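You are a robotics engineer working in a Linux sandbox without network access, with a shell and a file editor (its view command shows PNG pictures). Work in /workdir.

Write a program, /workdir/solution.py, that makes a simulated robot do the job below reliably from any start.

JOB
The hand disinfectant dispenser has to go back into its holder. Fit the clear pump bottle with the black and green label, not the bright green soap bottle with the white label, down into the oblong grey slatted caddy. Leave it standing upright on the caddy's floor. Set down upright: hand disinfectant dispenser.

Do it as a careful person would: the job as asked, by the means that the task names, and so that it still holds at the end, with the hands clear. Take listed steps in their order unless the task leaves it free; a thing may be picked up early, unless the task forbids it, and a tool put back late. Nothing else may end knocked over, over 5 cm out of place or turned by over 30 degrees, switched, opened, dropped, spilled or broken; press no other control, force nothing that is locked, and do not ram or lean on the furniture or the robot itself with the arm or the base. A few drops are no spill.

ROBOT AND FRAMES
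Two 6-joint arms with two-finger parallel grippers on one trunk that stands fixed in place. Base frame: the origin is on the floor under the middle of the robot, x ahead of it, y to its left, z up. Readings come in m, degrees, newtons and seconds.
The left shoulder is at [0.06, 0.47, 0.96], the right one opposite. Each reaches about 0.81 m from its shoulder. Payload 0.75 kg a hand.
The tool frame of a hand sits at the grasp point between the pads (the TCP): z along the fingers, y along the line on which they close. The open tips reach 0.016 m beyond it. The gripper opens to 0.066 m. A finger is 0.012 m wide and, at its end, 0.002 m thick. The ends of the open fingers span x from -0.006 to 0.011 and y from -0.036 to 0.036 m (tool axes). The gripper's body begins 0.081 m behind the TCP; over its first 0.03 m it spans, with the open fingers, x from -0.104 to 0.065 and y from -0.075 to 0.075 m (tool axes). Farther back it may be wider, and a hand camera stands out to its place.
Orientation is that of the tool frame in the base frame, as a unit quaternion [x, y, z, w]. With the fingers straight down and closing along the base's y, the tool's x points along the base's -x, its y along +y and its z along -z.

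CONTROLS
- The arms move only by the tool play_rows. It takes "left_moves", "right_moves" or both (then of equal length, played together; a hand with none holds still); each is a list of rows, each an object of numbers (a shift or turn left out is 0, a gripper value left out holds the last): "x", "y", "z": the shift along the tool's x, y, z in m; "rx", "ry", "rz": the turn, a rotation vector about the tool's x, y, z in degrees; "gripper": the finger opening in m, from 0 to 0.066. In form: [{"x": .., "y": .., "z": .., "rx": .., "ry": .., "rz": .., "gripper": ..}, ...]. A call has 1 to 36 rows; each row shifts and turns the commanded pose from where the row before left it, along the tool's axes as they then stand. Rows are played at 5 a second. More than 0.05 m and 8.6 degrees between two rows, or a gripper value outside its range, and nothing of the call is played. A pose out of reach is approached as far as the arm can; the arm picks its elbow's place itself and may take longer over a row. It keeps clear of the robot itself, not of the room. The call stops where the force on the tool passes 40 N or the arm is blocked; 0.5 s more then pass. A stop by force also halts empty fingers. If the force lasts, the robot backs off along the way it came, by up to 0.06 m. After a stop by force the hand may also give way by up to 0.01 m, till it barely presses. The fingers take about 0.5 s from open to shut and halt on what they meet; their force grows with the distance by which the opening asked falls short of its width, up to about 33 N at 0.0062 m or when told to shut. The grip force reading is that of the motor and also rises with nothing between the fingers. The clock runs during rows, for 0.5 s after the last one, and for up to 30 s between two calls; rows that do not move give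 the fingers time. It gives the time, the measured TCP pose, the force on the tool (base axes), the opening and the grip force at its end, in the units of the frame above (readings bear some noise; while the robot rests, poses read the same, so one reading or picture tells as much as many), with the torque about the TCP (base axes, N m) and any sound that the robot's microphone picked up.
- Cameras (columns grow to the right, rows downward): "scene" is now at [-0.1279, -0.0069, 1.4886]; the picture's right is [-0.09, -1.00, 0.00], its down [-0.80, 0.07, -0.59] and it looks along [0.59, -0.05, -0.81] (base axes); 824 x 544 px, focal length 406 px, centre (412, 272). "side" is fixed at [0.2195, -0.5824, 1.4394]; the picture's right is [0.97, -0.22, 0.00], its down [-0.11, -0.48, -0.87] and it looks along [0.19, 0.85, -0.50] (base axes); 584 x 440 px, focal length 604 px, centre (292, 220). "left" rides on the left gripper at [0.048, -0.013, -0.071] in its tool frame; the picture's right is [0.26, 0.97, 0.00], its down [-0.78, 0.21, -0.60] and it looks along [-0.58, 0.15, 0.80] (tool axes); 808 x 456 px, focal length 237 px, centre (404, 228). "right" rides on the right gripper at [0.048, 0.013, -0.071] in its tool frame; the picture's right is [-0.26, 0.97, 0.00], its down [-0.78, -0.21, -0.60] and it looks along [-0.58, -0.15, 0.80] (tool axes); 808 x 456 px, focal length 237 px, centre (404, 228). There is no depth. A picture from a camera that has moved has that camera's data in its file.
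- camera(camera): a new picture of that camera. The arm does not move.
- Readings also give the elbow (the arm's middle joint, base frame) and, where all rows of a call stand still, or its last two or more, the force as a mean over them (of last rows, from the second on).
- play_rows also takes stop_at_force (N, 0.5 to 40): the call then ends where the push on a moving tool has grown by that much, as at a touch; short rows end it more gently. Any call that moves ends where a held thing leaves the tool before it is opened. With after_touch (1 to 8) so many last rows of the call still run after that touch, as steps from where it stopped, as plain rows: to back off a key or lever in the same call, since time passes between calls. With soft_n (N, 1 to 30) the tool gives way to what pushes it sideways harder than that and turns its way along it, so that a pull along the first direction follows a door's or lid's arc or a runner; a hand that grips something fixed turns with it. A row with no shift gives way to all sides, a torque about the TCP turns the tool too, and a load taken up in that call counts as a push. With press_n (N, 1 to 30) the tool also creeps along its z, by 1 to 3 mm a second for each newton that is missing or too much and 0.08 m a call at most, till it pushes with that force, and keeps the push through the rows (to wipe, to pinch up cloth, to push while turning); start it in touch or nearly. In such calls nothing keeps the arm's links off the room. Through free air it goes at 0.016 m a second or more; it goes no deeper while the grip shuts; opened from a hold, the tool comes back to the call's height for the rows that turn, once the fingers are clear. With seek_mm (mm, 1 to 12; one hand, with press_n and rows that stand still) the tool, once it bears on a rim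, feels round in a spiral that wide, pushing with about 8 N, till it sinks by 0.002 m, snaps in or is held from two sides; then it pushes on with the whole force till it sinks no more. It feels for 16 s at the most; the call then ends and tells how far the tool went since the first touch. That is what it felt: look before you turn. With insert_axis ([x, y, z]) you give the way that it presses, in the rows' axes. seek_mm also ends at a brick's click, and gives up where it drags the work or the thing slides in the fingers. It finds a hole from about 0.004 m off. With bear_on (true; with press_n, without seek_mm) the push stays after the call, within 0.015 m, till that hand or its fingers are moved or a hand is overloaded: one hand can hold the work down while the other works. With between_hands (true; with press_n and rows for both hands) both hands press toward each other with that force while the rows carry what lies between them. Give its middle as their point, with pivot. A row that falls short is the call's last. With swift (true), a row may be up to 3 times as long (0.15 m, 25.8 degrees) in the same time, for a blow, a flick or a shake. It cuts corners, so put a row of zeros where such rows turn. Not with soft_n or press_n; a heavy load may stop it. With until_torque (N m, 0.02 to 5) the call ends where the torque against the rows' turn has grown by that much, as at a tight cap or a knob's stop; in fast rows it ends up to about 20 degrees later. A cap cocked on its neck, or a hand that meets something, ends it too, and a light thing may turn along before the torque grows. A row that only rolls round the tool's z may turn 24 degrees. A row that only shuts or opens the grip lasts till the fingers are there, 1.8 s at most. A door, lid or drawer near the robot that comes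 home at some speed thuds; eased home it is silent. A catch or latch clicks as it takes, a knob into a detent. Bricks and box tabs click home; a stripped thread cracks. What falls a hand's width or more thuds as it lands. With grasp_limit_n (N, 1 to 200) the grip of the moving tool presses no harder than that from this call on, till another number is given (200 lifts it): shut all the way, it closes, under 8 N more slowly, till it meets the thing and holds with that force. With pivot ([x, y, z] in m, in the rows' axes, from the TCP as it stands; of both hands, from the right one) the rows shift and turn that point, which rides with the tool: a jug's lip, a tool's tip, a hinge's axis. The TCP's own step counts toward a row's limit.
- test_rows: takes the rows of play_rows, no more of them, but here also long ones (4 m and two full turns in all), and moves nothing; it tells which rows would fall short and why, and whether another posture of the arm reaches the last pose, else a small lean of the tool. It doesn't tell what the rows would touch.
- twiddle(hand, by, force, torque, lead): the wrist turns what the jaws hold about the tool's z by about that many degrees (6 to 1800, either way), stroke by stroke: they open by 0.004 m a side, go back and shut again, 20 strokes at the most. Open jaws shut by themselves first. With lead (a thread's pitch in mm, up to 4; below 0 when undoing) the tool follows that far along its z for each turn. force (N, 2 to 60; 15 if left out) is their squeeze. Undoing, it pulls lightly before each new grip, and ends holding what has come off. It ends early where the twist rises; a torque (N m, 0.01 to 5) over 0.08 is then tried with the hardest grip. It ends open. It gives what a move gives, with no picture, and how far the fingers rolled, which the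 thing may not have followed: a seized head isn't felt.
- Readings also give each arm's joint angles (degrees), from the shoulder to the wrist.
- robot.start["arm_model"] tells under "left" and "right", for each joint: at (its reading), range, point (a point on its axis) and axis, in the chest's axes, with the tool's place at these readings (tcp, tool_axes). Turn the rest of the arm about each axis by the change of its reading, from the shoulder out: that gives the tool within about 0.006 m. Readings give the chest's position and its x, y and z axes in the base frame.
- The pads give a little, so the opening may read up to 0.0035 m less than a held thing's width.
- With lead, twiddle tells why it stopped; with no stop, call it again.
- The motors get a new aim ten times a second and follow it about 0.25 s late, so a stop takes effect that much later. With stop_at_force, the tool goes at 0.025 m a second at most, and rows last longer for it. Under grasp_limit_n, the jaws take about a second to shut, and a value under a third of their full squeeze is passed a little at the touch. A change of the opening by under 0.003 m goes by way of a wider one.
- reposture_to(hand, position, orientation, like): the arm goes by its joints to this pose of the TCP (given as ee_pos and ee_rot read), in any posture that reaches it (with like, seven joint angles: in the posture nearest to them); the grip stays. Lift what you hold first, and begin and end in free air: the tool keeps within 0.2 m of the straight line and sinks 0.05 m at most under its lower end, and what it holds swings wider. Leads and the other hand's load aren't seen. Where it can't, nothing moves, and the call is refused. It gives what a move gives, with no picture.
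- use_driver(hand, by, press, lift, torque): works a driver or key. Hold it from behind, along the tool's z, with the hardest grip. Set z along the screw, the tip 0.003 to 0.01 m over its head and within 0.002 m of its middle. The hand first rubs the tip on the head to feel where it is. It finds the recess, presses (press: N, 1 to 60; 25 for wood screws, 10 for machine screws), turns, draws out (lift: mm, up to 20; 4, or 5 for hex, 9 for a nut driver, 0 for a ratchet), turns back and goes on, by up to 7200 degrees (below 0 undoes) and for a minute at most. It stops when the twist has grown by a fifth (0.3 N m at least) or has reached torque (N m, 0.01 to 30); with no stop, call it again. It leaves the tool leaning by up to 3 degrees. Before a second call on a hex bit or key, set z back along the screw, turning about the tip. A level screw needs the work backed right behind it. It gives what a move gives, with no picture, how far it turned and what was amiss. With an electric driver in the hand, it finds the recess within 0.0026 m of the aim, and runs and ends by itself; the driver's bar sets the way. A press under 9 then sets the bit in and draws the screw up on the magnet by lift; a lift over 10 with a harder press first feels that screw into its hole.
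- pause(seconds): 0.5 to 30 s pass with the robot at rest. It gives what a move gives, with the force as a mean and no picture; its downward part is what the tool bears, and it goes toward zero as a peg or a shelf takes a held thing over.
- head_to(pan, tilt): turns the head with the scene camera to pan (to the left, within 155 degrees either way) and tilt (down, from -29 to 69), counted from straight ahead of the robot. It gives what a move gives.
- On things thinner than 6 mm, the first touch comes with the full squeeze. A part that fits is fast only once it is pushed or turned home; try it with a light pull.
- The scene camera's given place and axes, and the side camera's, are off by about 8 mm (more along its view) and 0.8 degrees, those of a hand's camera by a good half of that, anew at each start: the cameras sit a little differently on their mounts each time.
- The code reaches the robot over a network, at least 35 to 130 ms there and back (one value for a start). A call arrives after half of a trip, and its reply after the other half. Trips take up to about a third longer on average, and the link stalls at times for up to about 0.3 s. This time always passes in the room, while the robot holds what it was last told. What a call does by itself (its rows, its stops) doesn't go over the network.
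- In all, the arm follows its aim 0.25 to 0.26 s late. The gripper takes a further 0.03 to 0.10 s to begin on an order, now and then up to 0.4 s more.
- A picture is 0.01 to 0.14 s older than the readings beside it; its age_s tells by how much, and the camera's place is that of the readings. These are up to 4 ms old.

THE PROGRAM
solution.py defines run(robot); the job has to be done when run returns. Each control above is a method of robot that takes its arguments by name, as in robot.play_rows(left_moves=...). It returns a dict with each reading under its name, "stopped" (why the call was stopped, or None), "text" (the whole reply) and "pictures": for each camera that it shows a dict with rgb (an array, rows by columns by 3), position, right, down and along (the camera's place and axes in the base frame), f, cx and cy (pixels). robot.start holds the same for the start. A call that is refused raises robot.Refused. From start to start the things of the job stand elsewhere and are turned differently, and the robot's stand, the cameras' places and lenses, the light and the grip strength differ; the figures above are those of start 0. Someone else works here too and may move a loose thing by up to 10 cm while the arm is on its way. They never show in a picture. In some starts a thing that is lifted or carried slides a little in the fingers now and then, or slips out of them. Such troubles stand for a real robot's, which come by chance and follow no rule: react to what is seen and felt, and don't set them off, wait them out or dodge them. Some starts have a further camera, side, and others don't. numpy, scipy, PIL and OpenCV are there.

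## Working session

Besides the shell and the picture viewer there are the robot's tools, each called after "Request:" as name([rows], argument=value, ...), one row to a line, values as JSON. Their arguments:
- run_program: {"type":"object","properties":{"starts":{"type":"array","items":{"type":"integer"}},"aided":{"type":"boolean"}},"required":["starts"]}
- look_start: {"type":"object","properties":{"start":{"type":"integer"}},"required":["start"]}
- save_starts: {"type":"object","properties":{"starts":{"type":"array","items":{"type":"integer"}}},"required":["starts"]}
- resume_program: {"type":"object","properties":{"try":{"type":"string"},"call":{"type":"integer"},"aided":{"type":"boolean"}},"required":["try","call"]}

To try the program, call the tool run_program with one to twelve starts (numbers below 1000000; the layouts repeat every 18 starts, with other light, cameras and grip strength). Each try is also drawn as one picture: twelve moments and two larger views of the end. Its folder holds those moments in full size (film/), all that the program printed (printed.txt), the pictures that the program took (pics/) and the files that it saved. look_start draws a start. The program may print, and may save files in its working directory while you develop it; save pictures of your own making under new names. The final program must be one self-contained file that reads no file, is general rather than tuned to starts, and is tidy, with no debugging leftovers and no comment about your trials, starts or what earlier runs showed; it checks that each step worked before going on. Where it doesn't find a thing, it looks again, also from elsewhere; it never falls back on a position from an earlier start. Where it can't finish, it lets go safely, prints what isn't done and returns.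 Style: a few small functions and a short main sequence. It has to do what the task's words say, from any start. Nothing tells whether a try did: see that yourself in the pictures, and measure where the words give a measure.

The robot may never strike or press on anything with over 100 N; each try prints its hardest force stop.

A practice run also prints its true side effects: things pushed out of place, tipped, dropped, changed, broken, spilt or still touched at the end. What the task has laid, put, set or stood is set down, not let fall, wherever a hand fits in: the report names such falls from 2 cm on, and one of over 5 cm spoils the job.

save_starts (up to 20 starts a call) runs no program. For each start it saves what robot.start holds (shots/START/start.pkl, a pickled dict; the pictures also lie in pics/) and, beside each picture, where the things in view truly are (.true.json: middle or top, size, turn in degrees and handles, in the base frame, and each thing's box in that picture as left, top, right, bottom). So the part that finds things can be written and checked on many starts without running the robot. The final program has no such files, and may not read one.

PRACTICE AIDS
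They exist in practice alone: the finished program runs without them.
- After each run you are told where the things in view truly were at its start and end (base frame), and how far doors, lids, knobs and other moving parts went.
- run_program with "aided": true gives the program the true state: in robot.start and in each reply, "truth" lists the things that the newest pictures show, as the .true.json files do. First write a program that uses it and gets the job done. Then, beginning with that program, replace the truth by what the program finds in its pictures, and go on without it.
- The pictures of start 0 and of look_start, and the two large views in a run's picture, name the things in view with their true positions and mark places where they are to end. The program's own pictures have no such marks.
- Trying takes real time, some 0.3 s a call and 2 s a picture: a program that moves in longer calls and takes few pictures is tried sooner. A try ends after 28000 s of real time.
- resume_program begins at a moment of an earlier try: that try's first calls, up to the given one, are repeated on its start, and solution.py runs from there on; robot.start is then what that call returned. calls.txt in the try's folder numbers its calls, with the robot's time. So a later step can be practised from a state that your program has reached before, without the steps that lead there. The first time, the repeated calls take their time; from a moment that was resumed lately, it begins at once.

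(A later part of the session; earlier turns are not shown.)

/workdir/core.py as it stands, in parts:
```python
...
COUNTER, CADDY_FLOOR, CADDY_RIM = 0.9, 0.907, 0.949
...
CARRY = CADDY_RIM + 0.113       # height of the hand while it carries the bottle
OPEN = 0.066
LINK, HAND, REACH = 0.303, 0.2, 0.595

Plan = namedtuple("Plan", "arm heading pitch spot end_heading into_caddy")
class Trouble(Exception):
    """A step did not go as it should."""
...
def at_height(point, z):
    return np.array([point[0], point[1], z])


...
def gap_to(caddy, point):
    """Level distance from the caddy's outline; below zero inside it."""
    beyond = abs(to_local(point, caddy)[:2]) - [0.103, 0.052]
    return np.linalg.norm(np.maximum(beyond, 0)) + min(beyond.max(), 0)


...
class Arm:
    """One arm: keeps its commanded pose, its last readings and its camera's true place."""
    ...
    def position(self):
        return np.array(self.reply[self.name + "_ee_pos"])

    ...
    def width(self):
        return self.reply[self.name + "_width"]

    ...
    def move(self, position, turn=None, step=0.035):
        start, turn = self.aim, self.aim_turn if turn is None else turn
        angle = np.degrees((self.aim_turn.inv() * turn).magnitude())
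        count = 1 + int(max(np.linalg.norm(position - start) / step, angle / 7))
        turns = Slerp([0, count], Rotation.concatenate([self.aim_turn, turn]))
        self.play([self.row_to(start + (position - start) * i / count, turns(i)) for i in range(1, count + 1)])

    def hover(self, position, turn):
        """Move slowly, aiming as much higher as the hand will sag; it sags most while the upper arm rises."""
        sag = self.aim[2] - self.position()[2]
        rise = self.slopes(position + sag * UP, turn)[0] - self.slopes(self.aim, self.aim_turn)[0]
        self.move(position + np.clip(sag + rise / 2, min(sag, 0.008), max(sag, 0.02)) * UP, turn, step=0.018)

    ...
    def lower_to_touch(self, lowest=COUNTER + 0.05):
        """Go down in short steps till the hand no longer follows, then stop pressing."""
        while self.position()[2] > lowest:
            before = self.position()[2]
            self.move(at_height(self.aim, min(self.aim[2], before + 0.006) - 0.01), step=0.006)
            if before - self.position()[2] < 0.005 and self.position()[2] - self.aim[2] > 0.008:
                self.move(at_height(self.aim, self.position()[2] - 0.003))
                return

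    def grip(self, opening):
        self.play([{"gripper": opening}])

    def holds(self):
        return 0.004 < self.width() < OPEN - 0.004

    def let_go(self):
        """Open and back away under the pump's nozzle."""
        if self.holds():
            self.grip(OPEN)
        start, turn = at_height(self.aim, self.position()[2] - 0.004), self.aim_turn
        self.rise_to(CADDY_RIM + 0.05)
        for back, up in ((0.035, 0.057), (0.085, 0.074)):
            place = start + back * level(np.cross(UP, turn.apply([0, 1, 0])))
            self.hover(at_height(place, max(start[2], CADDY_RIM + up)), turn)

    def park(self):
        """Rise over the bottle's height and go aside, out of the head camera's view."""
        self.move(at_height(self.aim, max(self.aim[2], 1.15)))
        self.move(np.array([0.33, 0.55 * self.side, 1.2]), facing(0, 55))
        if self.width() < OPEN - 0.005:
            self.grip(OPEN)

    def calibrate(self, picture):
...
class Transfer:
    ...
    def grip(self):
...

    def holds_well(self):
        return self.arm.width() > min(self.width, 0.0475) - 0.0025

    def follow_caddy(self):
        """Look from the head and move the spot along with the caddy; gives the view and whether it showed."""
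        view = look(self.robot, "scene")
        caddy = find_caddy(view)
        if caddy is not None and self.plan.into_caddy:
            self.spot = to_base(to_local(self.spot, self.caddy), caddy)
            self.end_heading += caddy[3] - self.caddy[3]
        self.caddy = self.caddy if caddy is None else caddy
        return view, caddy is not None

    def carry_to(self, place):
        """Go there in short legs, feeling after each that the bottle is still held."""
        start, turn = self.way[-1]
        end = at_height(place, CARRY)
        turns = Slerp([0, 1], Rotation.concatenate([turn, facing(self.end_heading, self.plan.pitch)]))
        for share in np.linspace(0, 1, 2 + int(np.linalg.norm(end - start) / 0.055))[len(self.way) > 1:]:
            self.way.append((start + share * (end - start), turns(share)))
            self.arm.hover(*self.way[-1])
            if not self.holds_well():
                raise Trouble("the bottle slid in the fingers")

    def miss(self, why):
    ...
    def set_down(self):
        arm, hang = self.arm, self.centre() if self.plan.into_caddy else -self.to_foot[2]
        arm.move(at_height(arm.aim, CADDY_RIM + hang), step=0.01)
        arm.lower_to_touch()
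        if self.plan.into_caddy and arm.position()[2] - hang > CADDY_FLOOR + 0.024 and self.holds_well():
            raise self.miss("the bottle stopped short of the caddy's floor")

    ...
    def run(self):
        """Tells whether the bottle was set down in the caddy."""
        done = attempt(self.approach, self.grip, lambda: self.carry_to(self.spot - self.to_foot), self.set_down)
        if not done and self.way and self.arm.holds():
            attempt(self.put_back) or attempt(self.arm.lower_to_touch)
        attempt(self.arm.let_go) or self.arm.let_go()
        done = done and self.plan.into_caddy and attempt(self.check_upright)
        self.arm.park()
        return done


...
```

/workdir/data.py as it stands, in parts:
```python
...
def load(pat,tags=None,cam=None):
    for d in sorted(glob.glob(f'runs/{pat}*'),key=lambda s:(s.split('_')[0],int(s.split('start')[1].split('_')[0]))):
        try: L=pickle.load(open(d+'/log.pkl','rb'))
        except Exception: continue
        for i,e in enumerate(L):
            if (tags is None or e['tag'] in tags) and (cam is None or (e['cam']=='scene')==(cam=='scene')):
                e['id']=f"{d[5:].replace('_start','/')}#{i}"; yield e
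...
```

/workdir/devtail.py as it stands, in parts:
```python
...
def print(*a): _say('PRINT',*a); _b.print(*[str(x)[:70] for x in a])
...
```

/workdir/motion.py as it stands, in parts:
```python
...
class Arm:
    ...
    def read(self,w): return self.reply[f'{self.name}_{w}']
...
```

```bash
cd /workdir && cut -c1-140 runs/026_start218/say.txt | sed 's/  */ /g' | sed -n 18,70p
```

```text
13 19.9s r approach [0.458 0.115 0.984] err [-3. 1. 3.] F [-12. -19. -1.] w 0.0659
14 21.4s r grip [0.46 0.115 0.984] err [-2. 1. 3.] F [-4. -7. 2.] w 0.0479
15 PIC 4 scene grip
 caddy None
 fit 0.57 [ 0.446 0.109 0.9 38.479 -0.658 0.114]
16 23.8s r carry_to [0.462 0.119 1.054] err [ -0. 5. -21.] F [-4. -8. -2.] w 0.0091
PRINT Trouble: the bottle slid in the fingers
17 24.6s r put_back [0.461 0.119 1.057] err [ -1. 4. -20.] F [ -7. -12. -10.] w 0.0018
18 26.1s r lower_to_touch [0.462 0.117 1.05 ] err [-0. 3. -3.] F [12. 21. 8.] w 0.0018
19 27.1s r lower_to_touch [0.461 0.116 1.048] err [-1. 2. 5.] F [10. 18. 10.] w 0.0018
20 28.1s r lower_to_touch [0.461 0.117 1.046] err [-1. 3. 13.] F [ 9. 17. 11.] w 0.0018
21 28.8s r lower_to_touch [0.461 0.117 1.048] err [-1. 2. 6.] F [-6. -8. -1.] w 0.0018
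22 30.0s r let_go [0.442 0.093 1.047] err [ 5. 3. -17.] F [13. 22. 3.] w 0.0017
23 31.2s r let_go [0.406 0.057 1.048] err [ 4. 3. -17.] F [ 9. 18. 2.] w 0.0017
24 32.3s r park [0.407 0.059 1.123] err [ 5. 5. -27.] F [ 0. -2. -9.] w 0.0017
25 36.5s r park [ 0.329 -0.553 1.196] err [-1. -3. -4.] F [ -4. 5. -13.] w 0.0015
26 37.6s r grip [ 0.329 -0.554 1.196] err [-1. -4. -4.] F [-4. 1. -6.] w 0.0658
SOUND heard: thud
SOUND heard: thud
28 PIC 5 scene survey
 caddy [ 0.453 -0.09 0.9 90.617 0. 0. ]
 bottle [ 0.453 -0.146 0.907 292.413 0. 0. ] 0.45
29 43.0s r look_closer [ 0.391 -0.2 1.134] err [-0. -3. 4.] F [-12. -9. -11.] w 0.0658
30 PIC 6 right look_closer
31 43.9s r park [ 0.391 -0.199 1.154] err [-0. -2. 4.] F [-12. -11. -13.] w 0.0658
32 46.6s r park [ 0.33 -0.551 1.197] err [-0. -1. -3.] F [ 7. -2. 7.] w 0.0658
 closer [ 0.452 -0.18 0.924 7.761 -90. -30.731] 0.57
34 PIC 7 scene survey
 caddy [ 0.458 -0.089 0.9 91.046 0. 0. ]
 bottle [ 0.425 -0.142 0.907 269.269 0. 0. ] 0.36
35 54.4s r look_closer [ 0.366 -0.199 1.133] err [ 0. -4. 3.] F [-10. -9. -11.] w 0.0658
36 PIC 8 right look_closer
37 55.3s r park [ 0.366 -0.198 1.151] err [ 0. -3. 1.] F [-12. -11. -12.] w 0.0658
38 58.0s r park [ 0.33 -0.551 1.195] err [ 0. -1. -5.] F [ 3. -0. 7.] w 0.0658
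 closer [ 0.422 -0.15 0.924 97.656 90. 2.56 ] 0.54
40 PIC 9 scene survey
 caddy [ 0.449 -0.088 0.9 91.079 0. 0. ]
 bottle [ 0.545 -0.408 0.9 263.362 0. 0. ] 0.45
41 65.5s r look_closer [ 0.465 -0.42 1.13 ] err [ 0. -2. -0.] F [-13. -2. -9.] w 0.0658
42 PIC 10 right look_closer
43 66.4s r park [ 0.466 -0.42 1.149] err [ 1. -2. -1.] F [-15. -3. -12.] w 0.0658
44 68.1s r park [ 0.333 -0.552 1.196] err [ 3. -2. -4.] F [ 7. -3. 10.] w 0.0658
 closer [ 0.511 -0.415 0.924 277.247 -90. 21.028] 0.52
PRINT Not done: the dispenser is not seen standing in the caddy, as the bottle is not in sight
```

View /workdir/runs/026_start218/film.png

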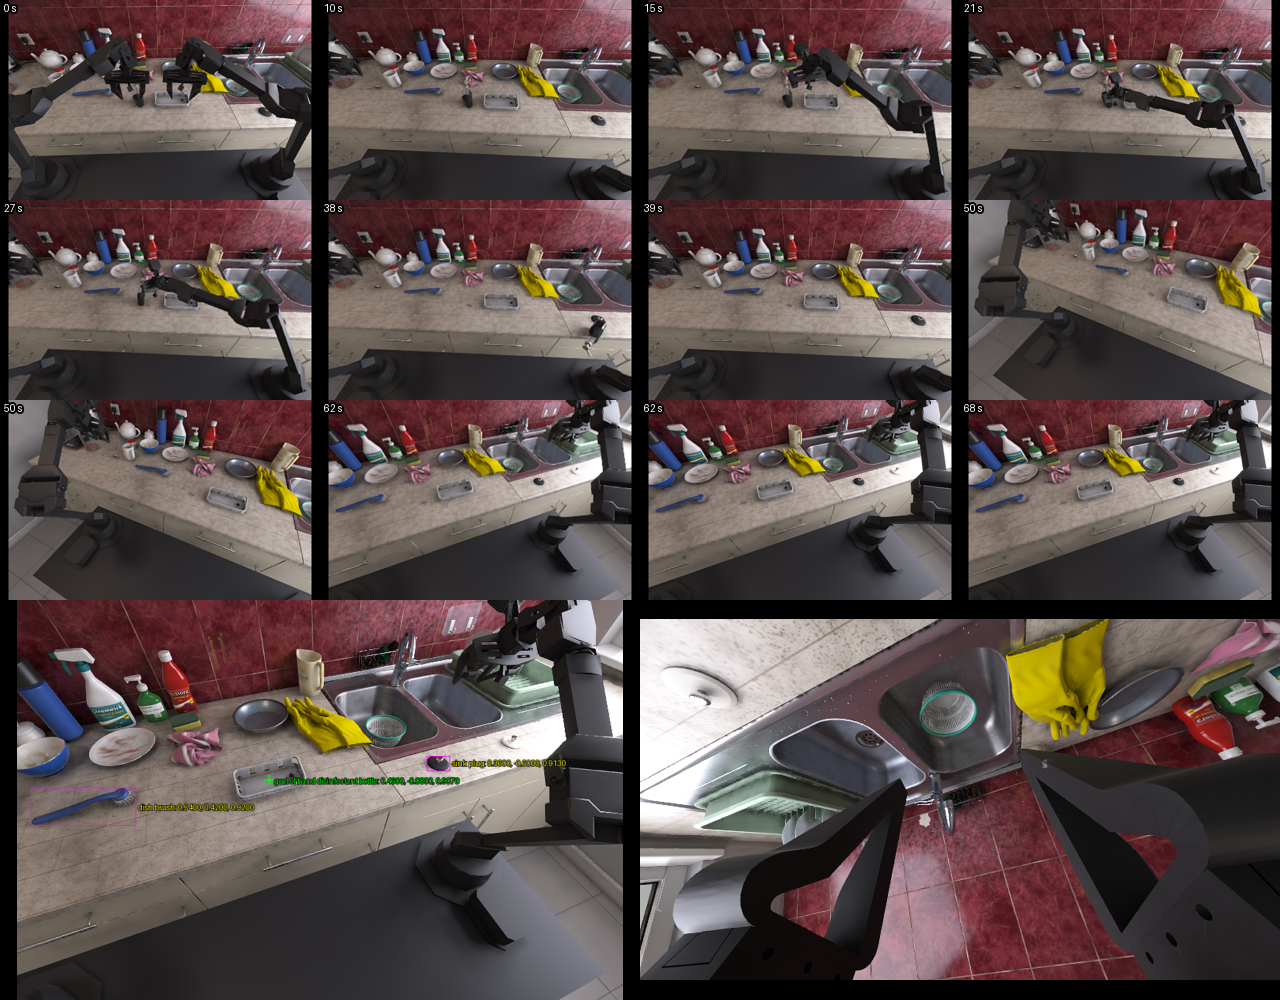

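```bash
cd /workdir && cut -c1-140 runs/026_start221/say.txt | sed 's/  */ /g' | grep -vE "park|approach|sight_from_hand" | sed -n 1,90p; echo; cut -c1-140 runs/026_start215/say.txt | sed 's/  */ /g' | grep -B6 -A12 Trouble
```

```text
6 PIC 0 scene survey
 caddy [ 0.43 -0.086 0.9 90.375 0. 0. ]
 bottle [ 0.297 0.219 0.9 362.28 0. 0. ] 0.84
PLAN left 2.28 35.0 [ 0.433 -0.061 0.907] -89.625 1.0
 fit 0.7 [ 0.329 0.241 0.909 360.719 0.819 0.631]
 fit 0.81 [ 0.327 0.234 0.908 356.1 -1.047 0.076]
 fit 0.77 [ 0.324 0.232 0.908 354.294 -0.644 0.718]
14 20.4s l grip [0.326 0.232 0.983] err [-2. -0. 2.] F [-3. 6. 2.] w 0.0473
15 PIC 4 scene grip
 caddy [ 0.431 -0.093 0.9 90.468 0. 0. ]
 fit 0.68 [ 0.298 0.217 0.9 358.309 -0.544 1.741]
16 22.8s l carry_to [0.326 0.232 1.073] err [-2. -1. -9.] F [ 4. -1. -9.] w 0.0451
17 24.0s l carry_to [0.347 0.187 1.072] err [-3. 2. 2.] F [-8. 9. -3.] w 0.0223
PRINT Trouble: the bottle slid in the fingers
18 24.8s l put_back [0.348 0.185 1.073] err [-2. 0. -1.] F [-6. 9. -7.] w 0.0223
19 25.8s l lower_to_touch [0.349 0.185 1.072] err [-1. -0. 7.] F [-1. -0. 7.] w 0.0223
20 26.8s l lower_to_touch [0.35 0.184 1.067] err [-1. -1. 13.] F [-1. -0. 12.] w 0.0223
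21 27.6s l lower_to_touch [0.348 0.184 1.067] err [-2. -1. 3.] F [ 0. 4. -2.] w 0.0223
22 29.2s l grip [0.347 0.185 1.066] err [-3. -0. 2.] F [-1. 1. 0.] w 0.0655
23 30.4s l let_go [0.316 0.194 1.08 ] err [-1. -3. -2.] F [ 8. -11. 2.] w 0.0655
24 31.6s l let_go [0.268 0.213 1.081] err [-2. -1. -1.] F [ 6. -11. 2.] w 0.0655
28 PIC 5 scene survey
 caddy [ 0.431 -0.086 0.9 90.136 0. 0. ]
 bottle [ 0.327 0.166 0.9 315.212 0. 0. ] 0.95
PLAN left -44.788 35.0 [ 0.434 -0.061 0.907] -89.864 1.0
 fit 0.71 [ 0.355 0.192 0.902 318.013 0.789 0.141]
 fit 0.79 [ 0.349 0.185 0.898 315.635 -0.757 -0.096]
 fit 0.73 [ 0.347 0.183 0.898 315.076 -0.889 0.402]
36 47.1s l grip [0.349 0.181 0.983] err [-1. 1. 2.] F [-5. 5. 4.] w 0.0475
37 PIC 9 scene grip
 caddy [ 0.43 -0.093 0.9 90.787 0. 0. ]
 fit 0.61 [ 0.33 0.168 0.9 314.39 0.155 0.473]
38 49.6s l carry_to [0.35 0.18 1.071] err [ 1. -0. -11.] F [ 3. -2. -12.] w 0.0475
39 50.9s l carry_to [0.364 0.135 1.069] err [-6. 2. -1.] F [-9. 8. -4.] w 0.0475
40 52.4s l carry_to [0.386 0.088 1.062] err [-5. 2. -1.] F [-12. 7. -5.] w 0.0475
41 54.1s l carry_to [0.406 0.042 1.068] err [-5. 2. 5.] F [-12. 8. 0.] w 0.0223
PRINT Trouble: the bottle slid in the fingers
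42 55.5s l put_back [0.39 0.086 1.078] err [ -1. -1. -13.] F [ 14. -10. 1.] w 0.0223
43 56.7s l lower_to_touch [0.39 0.086 1.071] err [-1. -0. -3.] F [ 6. -5. 3.] w 0.0223
44 57.8s l lower_to_touch [0.39 0.086 1.069] err [-0. -1. 4.] F [ 5. -4. 6.] w 0.0223
45 58.8s l lower_to_touch [0.39 0.086 1.064] err [-1. -1. 10.] F [ 6. -6. 10.] w 0.0223
46 59.6s l lower_to_touch [0.39 0.086 1.063] err [-1. -0. 2.] F [-2. -1. -2.] w 0.0223
47 61.2s l grip [0.39 0.088 1.062] err [-1. 1. 1.] F [-2. 0. -2.] w 0.066
48 62.4s l let_go [0.375 0.114 1.071] err [ 1. -3. -7.] F [ 10. -11. -0.] w 0.066
49 63.6s l let_go [0.352 0.16 1.072] err [ 0. -2. -6.] F [ 9. -10. 1.] w 0.066
53 PIC 10 scene survey
 caddy [ 0.431 -0.096 0.9 90.695 0. 0. ]
 bottle [ 0.375 0.07 0.9 263.04 0. 0. ] 0.94
PLAN right 83.04 35.0 [ 0.434 -0.084 0.907] 90.695 1.0
 fit 0.97 [ 0.398 0.086 0.913 260.144 0.337 0.45 ]
 fit 0.97 [ 0.406 0.078 0.91 257.372 1.555 -0.593]
 fit 0.96 [ 0.406 0.075 0.909 256.807 1.966 -2.021]
61 80.6s r grip [0.403 0.08 0.984] err [-3. -1. 3.] F [ -8. -11. 0.] w 0.0475
62 PIC 14 scene grip
 caddy None
 fit 0.75 [ 0.374 0.072 0.9 261.778 0.981 0.466]
63 83.0s r carry_to [0.405 0.082 1.052] err [ -1. 2. -30.] F [ -3. -1. -11.] w 0.0463
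64 84.2s r carry_to [0.421 0.044 1.072] err [ 1. 2. -20.] F [15. 18. 1.] w 0.0463
65 85.4s r carry_to [0.436 0.006 1.062] err [ 2. 4. -20.] F [18. 17. 1.] w 0.0463
66 86.7s r carry_to [ 0.451 -0.034 1.062] err [ 3. 3. -20.] F [20. 16. 1.] w 0.0461
67 88.0s r carry_to [ 0.466 -0.075 1.062] err [ 4. 2. -20.] F [11. 7. -2.] w 0.0461
68 PIC 15 scene locate_foot
 caddy [ 0.431 -0.104 0.9 90.564 0. 0. ]
 fit 0.75 [ 0.413 -0.082 0.978 273.25 0.707 -0.577]
69 89.3s r carry_to [ 0.473 -0.079 1.066] err [-2. -3. -4.] F [-19. -9. -8.] w 0.0461
70 PIC 16 scene locate_foot
 caddy [ 0.432 -0.096 0.9 90.457 0. 0. ]
 fit 0.79 [ 0.42 -0.083 0.982 273.541 1.112 0.353]
71 91.0s r set_down [ 0.474 -0.078 1.049] err [-1. -2. 4.] F [3. 1. 5.] w 0.0461
72 92.0s r lower_to_touch [ 0.475 -0.078 1.039] err [-0. -1. 3.] F [4. 1. 5.] w 0.0461
73 93.0s r lower_to_touch [ 0.475 -0.078 1.03 ] err [-0. -1. 4.] F [4. 1. 4.] w 0.0461
74 94.0s r lower_to_touch [ 0.475 -0.077 1.02 ] err [-0. -1. 5.] F [4. 0. 5.] w 0.0461
75 95.1s r lower_to_touch [ 0.475 -0.077 1.013] err [ 0. -0. 7.] F [4. 1. 6.] w 0.0461
76 96.1s r lower_to_touch [ 0.475 -0.074 1.011] err [-1. 2. 16.] F [ 8. 4. 11.] w 0.0461
77 96.9s r lower_to_touch [ 0.474 -0.075 1.011] err [-1. 1. 3.] F [-11. -5. -1.] w 0.0461
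78 97.9s r grip [ 0.472 -0.076 1.011] err [-3. 0. 2.] F [-8. -4. -1.] w 0.066
79 99.1s r let_go [ 0.477 -0.11 1.014] err [ 2. 1. -12.] F [18. 9. -0.] w 0.066
80 100.3s r let_go [ 0.479 -0.16 1.032] err [ 3. 1. -11.] F [20. 8. 0.] w 0.066
 fit 0.89 [ 0.478 -0.079 0.917 269.868 3.188 -0.322]
85 PIC 18 scene survey
 caddy [ 0.432 -0.097 0.9 90.491 0. 0. ]
 bottle [ 0.439 -0.083 0.907 272.373 0. 0. ] 0.87
PRINT The dispenser stands in the caddy.

13 17.6s l approach [0.398 0.204 0.977] err [-2. 4. -4.] F [-10. 5. 2.] w 0.066
14 19.1s l grip [0.399 0.203 0.977] err [-2. 3. -4.] F [-8. 3. 1.] w 0.0473
15 PIC 4 scene grip
 caddy [ 0.478 -0.182 0.9 89.063 0. 0. ]
 fit 0.79 [ 0.428 0.211 0.9 276.772 -0.175 0.918]
16 21.9s l carry_to [0.402 0.202 1.063] err [ 2. 1. -19.] F [11. -2. -4.] w 0.022
PRINT Trouble: the bottle slid in the fingers
17 22.7s l put_back [0.403 0.202 1.064] err [ 3. 1. -22.] F [ 2. 0. -11.] w 0.022
18 24.3s l lower_to_touch [0.402 0.2 1.056] err [ 2. -1. -4.] F [11. -3. 9.] w 0.022
19 25.3s l lower_to_touch [0.402 0.199 1.056] err [ 2. -1. 6.] F [10. -1. 14.] w 0.0222
20 26.2s l lower_to_touch [0.403 0.198 1.056] err [ 2. -2. 16.] F [10. 1. 20.] w 0.0222
21 27.0s l lower_to_touch [0.402 0.2 1.055] err [ 2. -0. 2.] F [-3. 0. 4.] w 0.0222
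22 28.0s l grip [0.401 0.202 1.05 ] err [ 1. 2. -2.] F [-4. 2. 1.] w 0.066
23 29.1s l let_go [0.402 0.234 1.052] err [ 4. -2. -12.] F [13. -5. -0.] w 0.066
24 30.3s l let_go [0.399 0.283 1.056] err [ 4. -2. -11.] F [14. -3. 0.] w 0.066
25 31.5s l park [0.398 0.284 1.135] err [ 3. -2. -15.] F [ 3. -1. -6.] w 0.066
26 34.6s l park [0.331 0.547 1.195] err [ 1. -3. -5.] F [ 2. -1. -7.] w 0.066
28 PIC 5 scene survey
 caddy [ 0.478 -0.182 0.9 89.125 0. 0. ]
```

View /workdir/runs/026_start221/film.png

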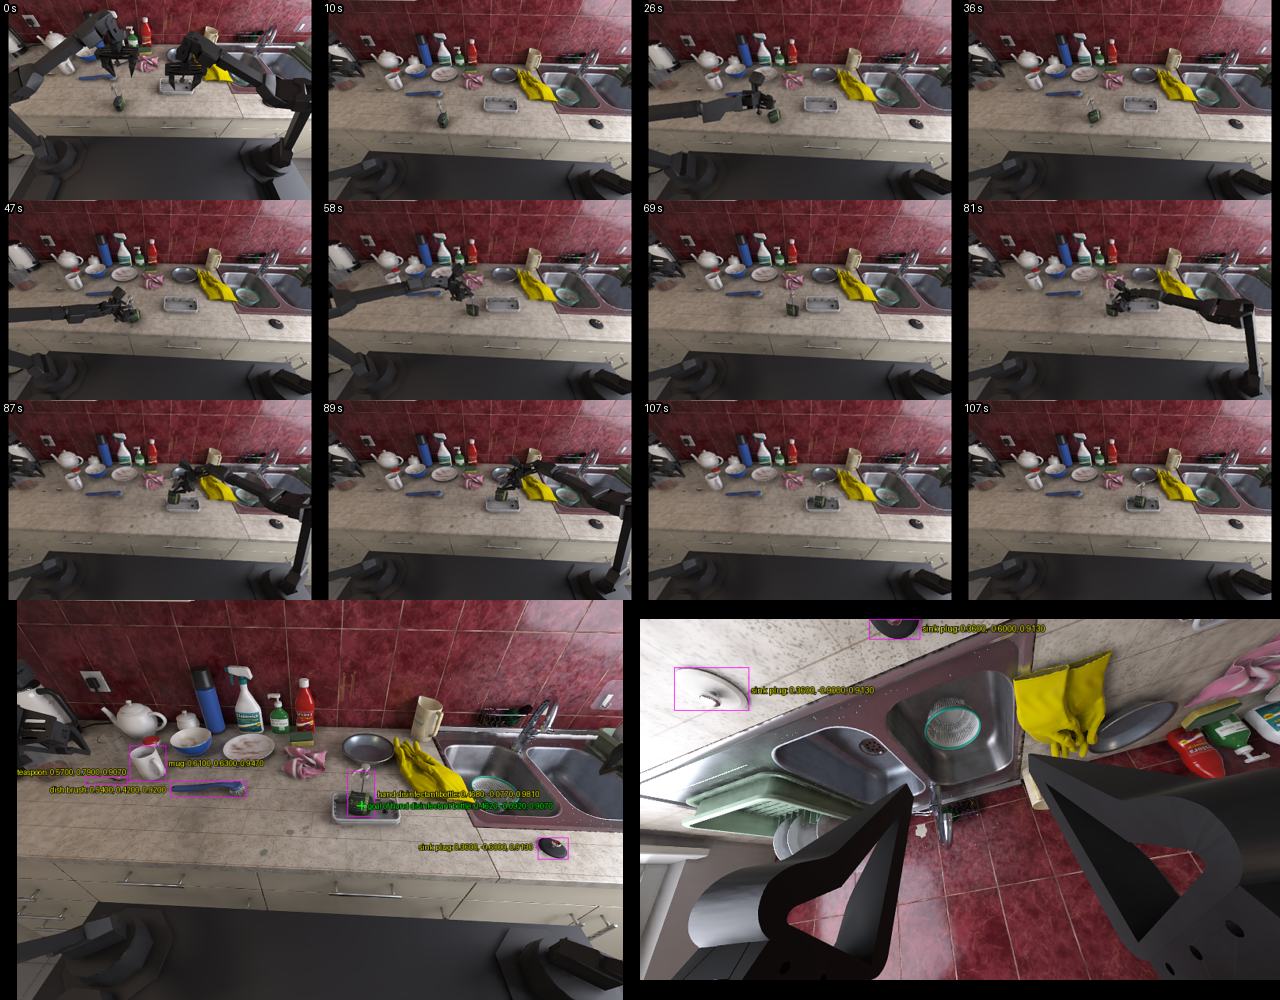

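```bash
cd /workdir && cat > t30.py <<'E'
import pickle,glob,numpy as np,sys
np.set_printoptions(suppress=True,linewidth=200,precision=3)
n=0;g=0
for d in sorted(glob.glob('runs/%s*'%(sys.argv[1] if len(sys.argv)>1 else ''))):
    try: M=pickle.load(open(d+'/moves.pkl','rb'))
    except Exception: continue
    n+=1
    for i in range(1,len(M)):
        if M[i][1]=='grip' and .04<M[i][8]<.06: z0=M[i][4][2]; g+=1; i0=i
        if M[i][1]!='grip' and M[i-1][8]-M[i][8]>.0012 and .04<M[i-1][8]<.06:
            j=i
            while j+1<len(M) and M[j+1][1] not in('grip','let_go'): j+=1
            print(d[5:],M[i][0][0],M[i][1][:6],'#%d'%(i-i0),'z0 %.3f z %.3f->%.3f'%(z0,M[i-1][4][2],M[i][4][2]),'w %.1f->%.1f'%(M[i-1][8]*1e3,M[i][8]*1e3),'end z %.3f w %.1f'%(M[j][4][2],M[j][8]*1e3))
print(n,g)
E
python t30.py; grep -h "disinfectant pump slides" -r runs/*/*.txt | head -3; ls runs/026_start221
```

```text
calls.txt
film
film.png
log.pkl
moves.pkl
pics
printed.txt
say.txt
solution.pyTraceback (most recent call last):
  File "/workdir/t30.py", line 13, in <module>
    print(d[5:],M[i][0][0],M[i][1][:6],'#%d'%(i-i0),'z0 %.3f z %.3f->%.3f'%(z0,M[i-1][4][2],M[i][4][2]),'w %.1f->%.1f'%(M[i-1][8]*1e3,M[i][8]*1e3),'end z %.3f w %.1f'%(M[j][4][2],M[j][8]*1e3))
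                                                ^^
NameError: name 'i0' is not defined. Did you mean: 'i'?
```

```bash
cd /workdir && cat > t30.py <<'E'
import pickle,glob,numpy as np,sys
np.set_printoptions(suppress=True,linewidth=200,precision=3)
n=0;g=0
for d in sorted(glob.glob('runs/%s*'%(sys.argv[1] if len(sys.argv)>1 else ''))):
    try: M=pickle.load(open(d+'/moves.pkl','rb'))
    except Exception: continue
    if not M or len(M[0])<9: continue
    n+=1; i0=0; z0=0
    for i in range(1,len(M)):
        if M[i-1][8]>.062 and .04<M[i][8]<.06: z0=M[i][4][2]; g+=1; i0=i
        if M[i-1][8]-M[i][8]>.0012 and .04<M[i-1][8]<.06:
            j=i
            while j+1<len(M) and M[j+1][8]<.06: j+=1
            print(d[5:],M[i][0][0],M[i][1][:6],'#%d'%(i-i0),'z0 %.3f z %.3f->%.3f'%(z0,M[i-1][4][2],M[i][4][2]),'w %.1f->%.1f'%(M[i-1][8]*1e3,M[i][8]*1e3),'end z %.3f w %.1f'%(M[j][4][2],M[j][8]*1e3))
print(n,g)
E
python t30.py; cat runs/026_start218/calls.txt | sed -n 14,20p | cut -c1-400
```

```text
008_start22 l carry #1 z0 0.977 z 0.977->1.041 w 46.6->31.4 end z 1.036 w 31.4
008_start34 l carry #1 z0 0.977 z 0.977->1.029 w 47.2->43.6 end z 1.014 w 43.4
011_start30 r carry_ #1 z0 0.982 z 0.982->1.061 w 47.1->33.4 end z 1.044 w 33.4
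012_start43 l carry_ #1 z0 0.984 z 0.984->1.065 w 47.6->33.3 end z 1.036 w 33.3
012_start47 r carry_ #1 z0 0.982 z 0.982->1.058 w 47.5->38.5 end z 1.058 w 22.1
012_start47 r carry_ #1 z0 0.982 z 0.982->1.060 w 47.3->22.0 end z 1.057 w 22.0
014_start208 l carry_ #1 z0 0.983 z 0.983->1.067 w 47.3->0.0 end z 1.195 w 0.0
019_start202 l _run #1 z0 1.001 z 1.001->1.026 w 50.0->44.1 end z 1.000 w 44.1
022_start202 l _run #2 z0 0.981 z 1.029->1.030 w 49.0->30.4 end z 1.033 w 31.1
022_start205 l _run #2 z0 0.977 z 1.000->1.023 w 47.3->44.8 end z 1.019 w 44.8
024_start202 l _run #1 z0 0.990 z 0.990->1.028 w 47.3->40.9 end z 0.995 w 40.3
025_start202 l _run #1 z0 0.983 z 0.983->1.021 w 47.3->43.7 end z 1.012 w 26.9
025_start202 l _run #2 z0 0.983 z 1.021->1.033 w 43.7->26.2 end z 1.012 w 26.9
026_start215 l carry_ #1 z0 0.977 z 0.977->1.063 w 47.3->22.0 end z 1.055 w 22.2
026_start218 r carry_ #1 z0 0.984 z 0.984->1.054 w 47.9->9.1 end z 1.196 w 1.5
026_start219 l lower_ #8 z0 0.978 z 0.980->0.977 w 52.0->49.7 end z 0.977 w 49.7
026_start221 l carry_ #1 z0 0.983 z 0.983->1.073 w 47.3->45.1 end z 1.067 w 22.3
026_start221 l carry_ #2 z0 0.983 z 1.073->1.072 w 45.1->22.3 end z 1.067 w 22.3
026_start221 l carry_ #4 z0 0.983 z 1.062->1.068 w 47.5->22.3 end z 1.063 w 22.3
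71 127
14 21.4 s play_rows
15 21.5 s camera
16 23.8 s play_rows
17 24.6 s play_rows
18 26.1 s play_rows
19 27.1 s play_rows
20 28.1 s play_rows
```

```bash
cd /workdir && cp core.py core_v4.py && python - <<'E'
s=open('core.py').read()
s=s.replace('''OPEN = 0.066
''','''OPEN = 0.066
PUMP = 0.0245                   # fingers closer than this hold the pump, or nothing
''')
s=s.replace('''        """Go down in short steps till the hand no longer follows, then stop pressing."""
        while self.position()[2] > lowest:''','''        """Go down in short steps till the hand no longer follows, then stop pressing. Never push on the pump."""
        while self.position()[2] > lowest and self.width() > PUMP:''')
s=s.replace('''    def holds(self):
        return 0.004 < self.width() < OPEN - 0.004

''','')
s=s.replace('''        if self.holds():
            self.grip(OPEN)
        start, turn''','''        self.grip(OPEN)
        start, turn''')
s=s.replace('''        if self.width() < OPEN - 0.005:
            self.grip(OPEN)
''','')
old=s[s.index("    def holds_well"):s.index("    def follow_caddy")]
s=s.replace(old,'''    def holds_well(self):
        return self.arm.width() > min(self.width, 0.0475) - 0.0025

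    def check_hold(self):
        if not self.holds_well():
            raise Trouble("the bottle slid in the fingers")

''')
s=s.replace('''            self.arm.hover(*self.way[-1])
            if not self.holds_well():
                raise Trouble("the bottle slid in the fingers")
''','''            self.arm.hover(*self.way[-1])
            self.check_hold()
''')
s=s.replace('''        arm.move(at_height(arm.aim, CADDY_RIM + hang), step=0.01)
        arm.lower_to_touch()
        if self.plan.into_caddy and arm.position()[2] - hang > CADDY_FLOOR + 0.024 and self.holds_well():''','''        arm.lower_to_touch()
        self.check_hold()
        if self.plan.into_caddy and arm.position()[2] - hang > CADDY_FLOOR + 0.024:''')
s=s.replace("if not done and self.way and self.arm.holds():","if not done and self.way and self.arm.width() > 0.0007:")
open('core.py','w').write(s)
E
cat > inject.py <<'E'

_play=Arm.play; _st={'n':0,'left':1}
_rng=None
def _play2(s,rows):
    global _rng
    if _rng is None: _rng=np.random.default_rng(int(abs(s.robot.start['left_ee_pos'][0])*1e5)+SEED); _st['gap']=_rng.uniform(*GAPS)
    fr={f.function:f for f in _inspect.stack(0)}
    if 'carry_to' in fr and _st['left']:
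        t=fr['carry_to'].frame.f_locals['self']; a,b=s.position()+t.to_foot,s.aim+t.to_foot
        for i in range(len(rows)):
            g=gap_to(t.caddy,a+(b-a)*(i+1)/len(rows))
            if g<_st['gap'] and len(t.way)>2:
                rows=rows+[{}]*(i==len(rows)-1); rows[i]=dict(rows[i],gripper=s.width()+.006); rows[i+1]=dict(rows[i+1],gripper=0); _st['left']-=1
                print('INJECT gap %.3f'%g); break
    _play(s,rows)
Arm.play=_play2
_lg=Arm.let_go
def _lg2(s):
    if s.width()<.044: s.robot.camera(camera='scene'); s.robot.camera(camera=s.name)
    _lg(s)
Arm.let_go=_lg2
SEED=1; GAPS=(-.048,.09)
E
cat core.py devtail.py inject.py > solution.py; python -c "import solution"
```

```text
(no output)
```

Request:
run_program(starts=[212,213,214,215,216,217,218,220], aided=true)

```text
start 212: the program ran to its end; ended at 84 s after 71 calls; force stops 0; side effects: none; picture: runs/027_start212/film.png
truly, at the start (base frame, m): hand disinfectant bottle middle [0.307, 0.243, 0.974], turned 4.0 degrees; sink caddy top [0.46, -0.08, 0.907], turned -90.0 degrees; disinfectant pump middle [0.3, 0.237, 1.065], slid to -0.0 (shut 0.0, open 0.009); sink caddy middle [0.46, -0.08, 0.926], turned -90.0 degrees; steel wool tuft middle [0.458, -0.144, 0.915], turned -90.0 degrees; drip tray middle [0.46, -0.08, 0.908], turned -90.0 degrees; dish brush middle [0.54, 0.42, 0.92], turned -90.0 degrees; store cupboard drawer middle [0.55, -0.092, 0.777], slid to 0.0 (shut 0.0, open 0.595)
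truly, at the end (base frame, m): hand disinfectant bottle middle [0.479, -0.091, 0.981], turned -76.0 degrees; sink caddy top [0.476, -0.121, 0.907], turned -91.0 degrees; sink plug middle [0.36, -0.6, 0.913], turned -90.0 degrees; dish brush middle [0.54, 0.42, 0.92], turned -90.0 degrees; mug middle [0.61, 0.63, 0.947], turned -120.0 degrees; teaspoon middle [0.57, 0.79, 0.907], turned -80.0 degrees
truly, parts that move: disinfectant pump slides from 0 (shut) to 9 (open) mm: -0 at the start, -0 to -0 on the way, -0 at the end; store cupboard drawer slides from 0 (shut) to 595 (open) mm: 0 at the start, 0 to 0 on the way, 0 at the end; pan cupboard drawer slides from 0 (shut) to 595 (open) mm: 0 at the start, 0 to 0 on the way, 0 at the end
INJECT gap 0.008
Trouble: the bottle slid in the fingers
The dispenser stands in the caddy.

start 213: the program ran to its end; ended at 122 s after 108 calls; force stops 0; side effects: none; picture: runs/027_start213/film.png
truly, at the start (base frame, m): hand disinfectant bottle middle [0.545, 0.256, 0.974], turned -146.0 degrees; sink caddy top [0.46, -0.03, 0.907], turned -90.0 degrees; disinfectant pump middle [0.548, 0.264, 1.065], slid to -0.0 (shut 0.0, open 0.009); steel wool tuft middle [0.458, -0.095, 0.915], turned -90.0 degrees; sink caddy middle [0.46, -0.03, 0.926], turned -90.0 degrees; drip tray middle [0.46, -0.03, 0.908], turned -90.0 degrees; dish brush middle [0.54, 0.47, 0.92], turned -90.0 degrees; store cupboard drawer middle [0.55, -0.042, 0.777], slid to 0.0 (shut 0.0, open 0.595); dish cloth middle [0.711, 0.169, 0.914], its own corners [[0.672, 0.2, 0.901], [0.628, 0.125, 0.902], [0.794, 0.098, 0.901], [0.803, 0.268, 0.904]], 29% lying open
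truly, at the end (base frame, m): hand disinfectant bottle middle [0.46, -0.022, 0.981], turned 89.0 degrees; sink caddy top [0.46, -0.03, 0.907], turned -90.0 degrees; sink plug middle [0.36, -0.55, 0.913], turned -90.0 degrees; dish brush middle [0.54, 0.47, 0.92], turned -90.0 degrees; mug middle [0.61, 0.68, 0.947], turned -120.0 degrees; sink plug middle [0.36, -0.85, 0.913], turned -90.0 degrees
truly, parts that move: disinfectant pump slides from 0 (shut) to 9 (open) mm: -0 at the start, -0 to -0 on the way, -0 at the end; store cupboard drawer slides from 0 (shut) to 595 (open) mm: 0 at the start, 0 to 0 on the way, 0 at the end; pan cupboard drawer slides from 0 (shut) to 595 (open) mm: 0 at the start, 0 to 0 on the way, 0 at the end; soap dispenser pump slides from 0 (shut) to 13 (open) mm: -0 at the start, -0 to -0 on the way, -0 at the end; washing-up liquid flip lid turns from 0 (shut) to 150 (open) degrees: -0 at the start, -0 to -0 on the way, -0 at the end
Trouble: the bottle slid in the fingers
INJECT gap 0.074
Trouble: the bottle slid in the fingers
Trouble: the bottle slid in the fingers
The dispenser stands in the caddy.

start 214: the program ran to its end; ended at 81 s after 66 calls; force stops 0; side effects: none; picture: runs/027_start214/film.png
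truly, at the start (base frame, m): hand disinfectant bottle middle [0.547, 0.123, 0.974], turned -26.0 degrees; sink caddy top [0.51, -0.08, 0.907], turned -90.0 degrees; disinfectant pump middle [0.538, 0.121, 1.065], slid to -0.0 (shut 0.0, open 0.009); steel wool tuft middle [0.508, -0.145, 0.915], turned -90.0 degrees; sink caddy middle [0.51, -0.08, 0.926], turned -90.0 degrees; drip tray middle [0.51, -0.08, 0.908], turned -90.0 degrees; dish brush middle [0.59, 0.42, 0.92], turned -90.0 degrees
truly, at the end (base frame, m): hand disinfectant bottle middle [0.507, -0.081, 0.981], turned -90.0 degrees; sink caddy top [0.514, -0.081, 0.907], turned -90.0 degrees; sink plug middle [0.41, -0.6, 0.913], turned -90.0 degrees; dish brush middle [0.59, 0.42, 0.92], turned -90.0 degrees; mug middle [0.66, 0.63, 0.947], turned -120.0 degrees
truly, parts that move: disinfectant pump slides from 0 (shut) to 9 (open) mm: -0 at the start, -0 to 5.7 on the way, -0 at the end; store cupboard drawer slides from 0 (shut) to 595 (open) mm: 0 at the start, 0 to 0 on the way, 0 at the end; pan cupboard drawer slides from 0 (shut) to 595 (open) mm: 0 at the start, 0 to 0 on the way, 0 at the end; washing-up liquid flip lid turns from 0 (shut) to 150 (open) degrees: -0 at the start, -0 to -0 on the way, -0 at the end
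INJECT gap -0.013
Trouble: the bottle slid in the fingers
The dispenser stands in the caddy.

start 215: the program ran to its end; ended at 132 s after 112 calls; force stops 0; side effects: none; picture: runs/027_start215/film.png
truly, at the start (base frame, m): hand disinfectant bottle middle [0.405, 0.198, 0.974], turned -86.0 degrees; sink caddy top [0.46, -0.18, 0.907], turned -90.0 degrees; sink caddy middle [0.46, -0.18, 0.926], turned -90.0 degrees; drip tray middle [0.46, -0.18, 0.908], turned -90.0 degrees; steel wool tuft middle [0.458, -0.244, 0.915], turned -90.0 degrees; teaspoon middle [0.57, 0.69, 0.907], turned -80.0 degrees; disinfectant pump middle [0.399, 0.205, 1.065], slid to -0.0 (shut 0.0, open 0.009); measuring jug middle [0.615, 0.9, 0.972], turned -70.0 degrees; mug middle [0.61, 0.53, 0.947], turned -120.0 degrees; tumbler middle [0.71, 0.72, 0.946], turned -90.0 degrees; kitchen scale tare button middle [0.549, 1.035, 0.919], slid to -0.0 (shut 0.0, open 0.002); store cupboard drawer middle [0.55, -0.192, 0.777], slid to 0.0 (shut 0.0, open 0.595)
truly, at the end (base frame, m): hand disinfectant bottle middle [0.466, -0.174, 0.981], turned -94.0 degrees; sink caddy top [0.455, -0.178, 0.907], turned -90.0 degrees; sink plug middle [0.36, -0.7, 0.913], turned -90.0 degrees; mug middle [0.61, 0.53, 0.947], turned -120.0 degrees; teaspoon middle [0.57, 0.69, 0.907], turned -80.0 degrees; disinfectant pump middle [0.461, -0.167, 1.072], slid to -0.0 (shut 0.0, open 0.009); rubber glove middle [0.657, -0.465, 0.924]; dish brush middle [0.54, 0.32, 0.92], turned -90.0 degrees; steel wool tuft middle [0.458, -0.244, 0.915], turned -87.0 degrees
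truly, parts that move: disinfectant pump slides from 0 (shut) to 9 (open) mm: -0 at the start, -0 to -0 on the way, -0 at the end; kitchen scale tare button slides from 0 (shut) to 2 (open) mm: -0 at the start, -0 to -0 on the way, -0 at the end; store cupboard drawer slides from 0 (shut) to 595 (open) mm: 0 at the start, 0 to 0 on the way, 0 at the end; pan cupboard drawer slides from 0 (shut) to 595 (open) mm: 0 at the start, 0 to 0 on the way, 0 at the end
INJECT gap -0.043
Trouble: the bottle slid in the fingers
Trouble: the bottle slid in the fingers
The dispenser stands in the caddy.

start 216: the program ran to its end; ended at 75 s after 62 calls; force stops 0; side effects: none; picture: runs/027_start216/film.png
truly, at the start (base frame, m): hand disinfectant bottle middle [0.415, 0.161, 0.974], turned 74.0 degrees; sink caddy top [0.51, -0.03, 0.907], turned -90.0 degrees; disinfectant pump middle [0.418, 0.153, 1.065], slid to -0.0 (shut 0.0, open 0.009); steel wool tuft middle [0.508, -0.094, 0.915], turned -90.0 degrees; sink caddy middle [0.51, -0.03, 0.926], turned -90.0 degrees; drip tray middle [0.51, -0.03, 0.908], turned -90.0 degrees; dish brush middle [0.59, 0.47, 0.92], turned -90.0 degrees
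truly, at the end (base frame, m): hand disinfectant bottle middle [0.531, -0.046, 0.981], turned 80.0 degrees; sink caddy top [0.534, -0.042, 0.907], turned -101.0 degrees; sink plug middle [0.41, -0.55, 0.913], turned -90.0 degrees; dish brush middle [0.59, 0.47, 0.92], turned -90.0 degrees; sink plug middle [0.41, -0.85, 0.913], turned -90.0 degrees; mug middle [0.66, 0.68, 0.947], turned -120.0 degrees
truly, parts that move: disinfectant pump slides from 0 (shut) to 9 (open) mm: -0 at the start, -0 to 0.2 on the way, -0 at the end; store cupboard drawer slides from 0 (shut) to 595 (open) mm: 0 at the start, 0 to 0 on the way, 0 at the end; pan cupboard drawer slides from 0 (shut) to 595 (open) mm: 0 at the start, 0 to 0 on the way, 0 at the end
INJECT gap -0.005
Trouble: the bottle slid in the fingers
The dispenser stands in the caddy.

start 217: the program ran to its end; ended at 79 s after 66 calls; force stops 0; side effects: none; picture: runs/027_start217/film.png
truly, at the start (base frame, m): hand disinfectant bottle middle [0.374, -0.002, 0.974], turned 25.0 degrees; sink caddy top [0.51, -0.13, 0.907], turned -90.0 degrees; disinfectant pump middle [0.37, -0.01, 1.065], slid to -0.0 (shut 0.0, open 0.009); steel wool tuft middle [0.508, -0.194, 0.915], turned -90.0 degrees; sink caddy middle [0.51, -0.13, 0.926], turned -90.0 degrees; drip tray middle [0.51, -0.13, 0.908], turned -90.0 degrees; store cupboard drawer middle [0.6, -0.142, 0.777], slid to 0.0 (shut 0.0, open 0.595); rubber glove middle [0.723, -0.339, 0.914]; rubber glove middle [0.707, -0.415, 0.924]
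truly, at the end (base frame, m): hand disinfectant bottle middle [0.507, -0.131, 0.981], turned 93.0 degrees; sink caddy top [0.508, -0.131, 0.907], turned -89.0 degrees; sink plug middle [0.41, -0.65, 0.913], turned -90.0 degrees; mug middle [0.66, 0.58, 0.947], turned -120.0 degrees; dish brush middle [0.59, 0.37, 0.92], turned -90.0 degrees; teaspoon middle [0.62, 0.74, 0.907], turned -80.0 degrees
truly, parts that move: disinfectant pump slides from 0 (shut) to 9 (open) mm: -0 at the start, -0 to 0.1 on the way, -0 at the end; store cupboard drawer slides from 0 (shut) to 595 (open) mm: 0 at the start, 0 to 0 on the way, 0 at the end
INJECT gap -0.044
Trouble: the bottle slid in the fingers
The dispenser stands in the caddy.

start 218: the program ran to its end; ended at 231 s after 184 calls; force stops 0; side effects: hand rub tipped; drip tray was pushed out of place; hand rub was dropped, not set down; hand disinfectant bottle was let fall 11 cm into its place; picture: runs/027_start218/film.png
truly, at the start (base frame, m): hand disinfectant bottle middle [0.451, 0.117, 0.974], turned 38.0 degrees; sink caddy top [0.46, -0.08, 0.907], turned -90.0 degrees; disinfectant pump middle [0.449, 0.109, 1.065], slid to -0.0 (shut 0.0, open 0.009); sink caddy middle [0.46, -0.08, 0.926], turned -90.0 degrees; steel wool tuft middle [0.458, -0.145, 0.915], turned -90.0 degrees; drip tray middle [0.46, -0.08, 0.908], turned -90.0 degrees; dish brush middle [0.54, 0.42, 0.92], turned -90.0 degrees
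truly, at the end (base frame, m): hand disinfectant bottle middle [0.446, -0.013, 0.935], turned -5.0 degrees; sink caddy top [0.454, -0.003, 0.907], turned -82.0 degrees; sink plug middle [0.36, -0.6, 0.913], turned -90.0 degrees; dish brush middle [0.54, 0.42, 0.92], turned -90.0 degrees; mug middle [0.61, 0.63, 0.947], turned -120.0 degrees; teaspoon middle [0.57, 0.79, 0.907], turned -80.0 degrees
truly, parts that move: disinfectant pump slides from 0 (shut) to 9 (open) mm: -0 at the start, -0 to 0.1 on the way, -0 at the end; store cupboard drawer slides from 0 (shut) to 595 (open) mm: 0 at the start, 0 to 0 on the way, 0 at the end
INJECT gap -0.045
Trouble: the bottle slid in the fingers
Trouble: the bottle is not where it was seen
Trouble: the fingers did not close on the bottle's body
Trouble: the fingers did not close on the bottle's body
Trouble: the fingers did not close on the bottle's body
Trouble: the fingers did not close on the bottle's body
Trouble: the fingers did not close on the bottle's body
Not done: the dispenser could not be set down in the caddy.

start 220: the program ran to its end; ended at 84 s after 68 calls; force stops 0; side effects: none; picture: runs/027_start220/film.png
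truly, at the start (base frame, m): hand disinfectant bottle middle [0.37, 0.233, 0.974], turned -14.0 degrees; sink caddy top [0.46, -0.03, 0.907], turned -90.0 degrees; disinfectant pump middle [0.362, 0.23, 1.065], slid to -0.0 (shut 0.0, open 0.009); steel wool tuft middle [0.458, -0.094, 0.915], turned -90.0 degrees; sink caddy middle [0.46, -0.03, 0.926], turned -90.0 degrees; drip tray middle [0.46, -0.03, 0.908], turned -90.0 degrees; dish brush middle [0.54, 0.47, 0.92], turned -90.0 degrees; store cupboard drawer middle [0.55, -0.042, 0.777], slid to 0.0 (shut 0.0, open 0.595)
truly, at the end (base frame, m): hand disinfectant bottle middle [0.464, -0.04, 0.981], turned -92.0 degrees; sink caddy top [0.468, -0.035, 0.907], turned -95.0 degrees; sink plug middle [0.36, -0.55, 0.913], turned -90.0 degrees; dish brush middle [0.54, 0.47, 0.92], turned -90.0 degrees; sink plug middle [0.36, -0.85, 0.913], turned -90.0 degrees; mug middle [0.61, 0.68, 0.947], turned -120.0 degrees
truly, parts that move: disinfectant pump slides from 0 (shut) to 9 (open) mm: -0 at the start, -0 to 2.3 on the way, -0 at the end; store cupboard drawer slides from 0 (shut) to 595 (open) mm: 0 at the start, 0 to 0 on the way, 0 at the end; pan cupboard drawer slides from 0 (shut) to 595 (open) mm: 0 at the start, 0 to 0 on the way, 0 at the end
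INJECT gap -0.011
Trouble: the bottle slid in the fingers
The dispenser stands in the caddy.
```

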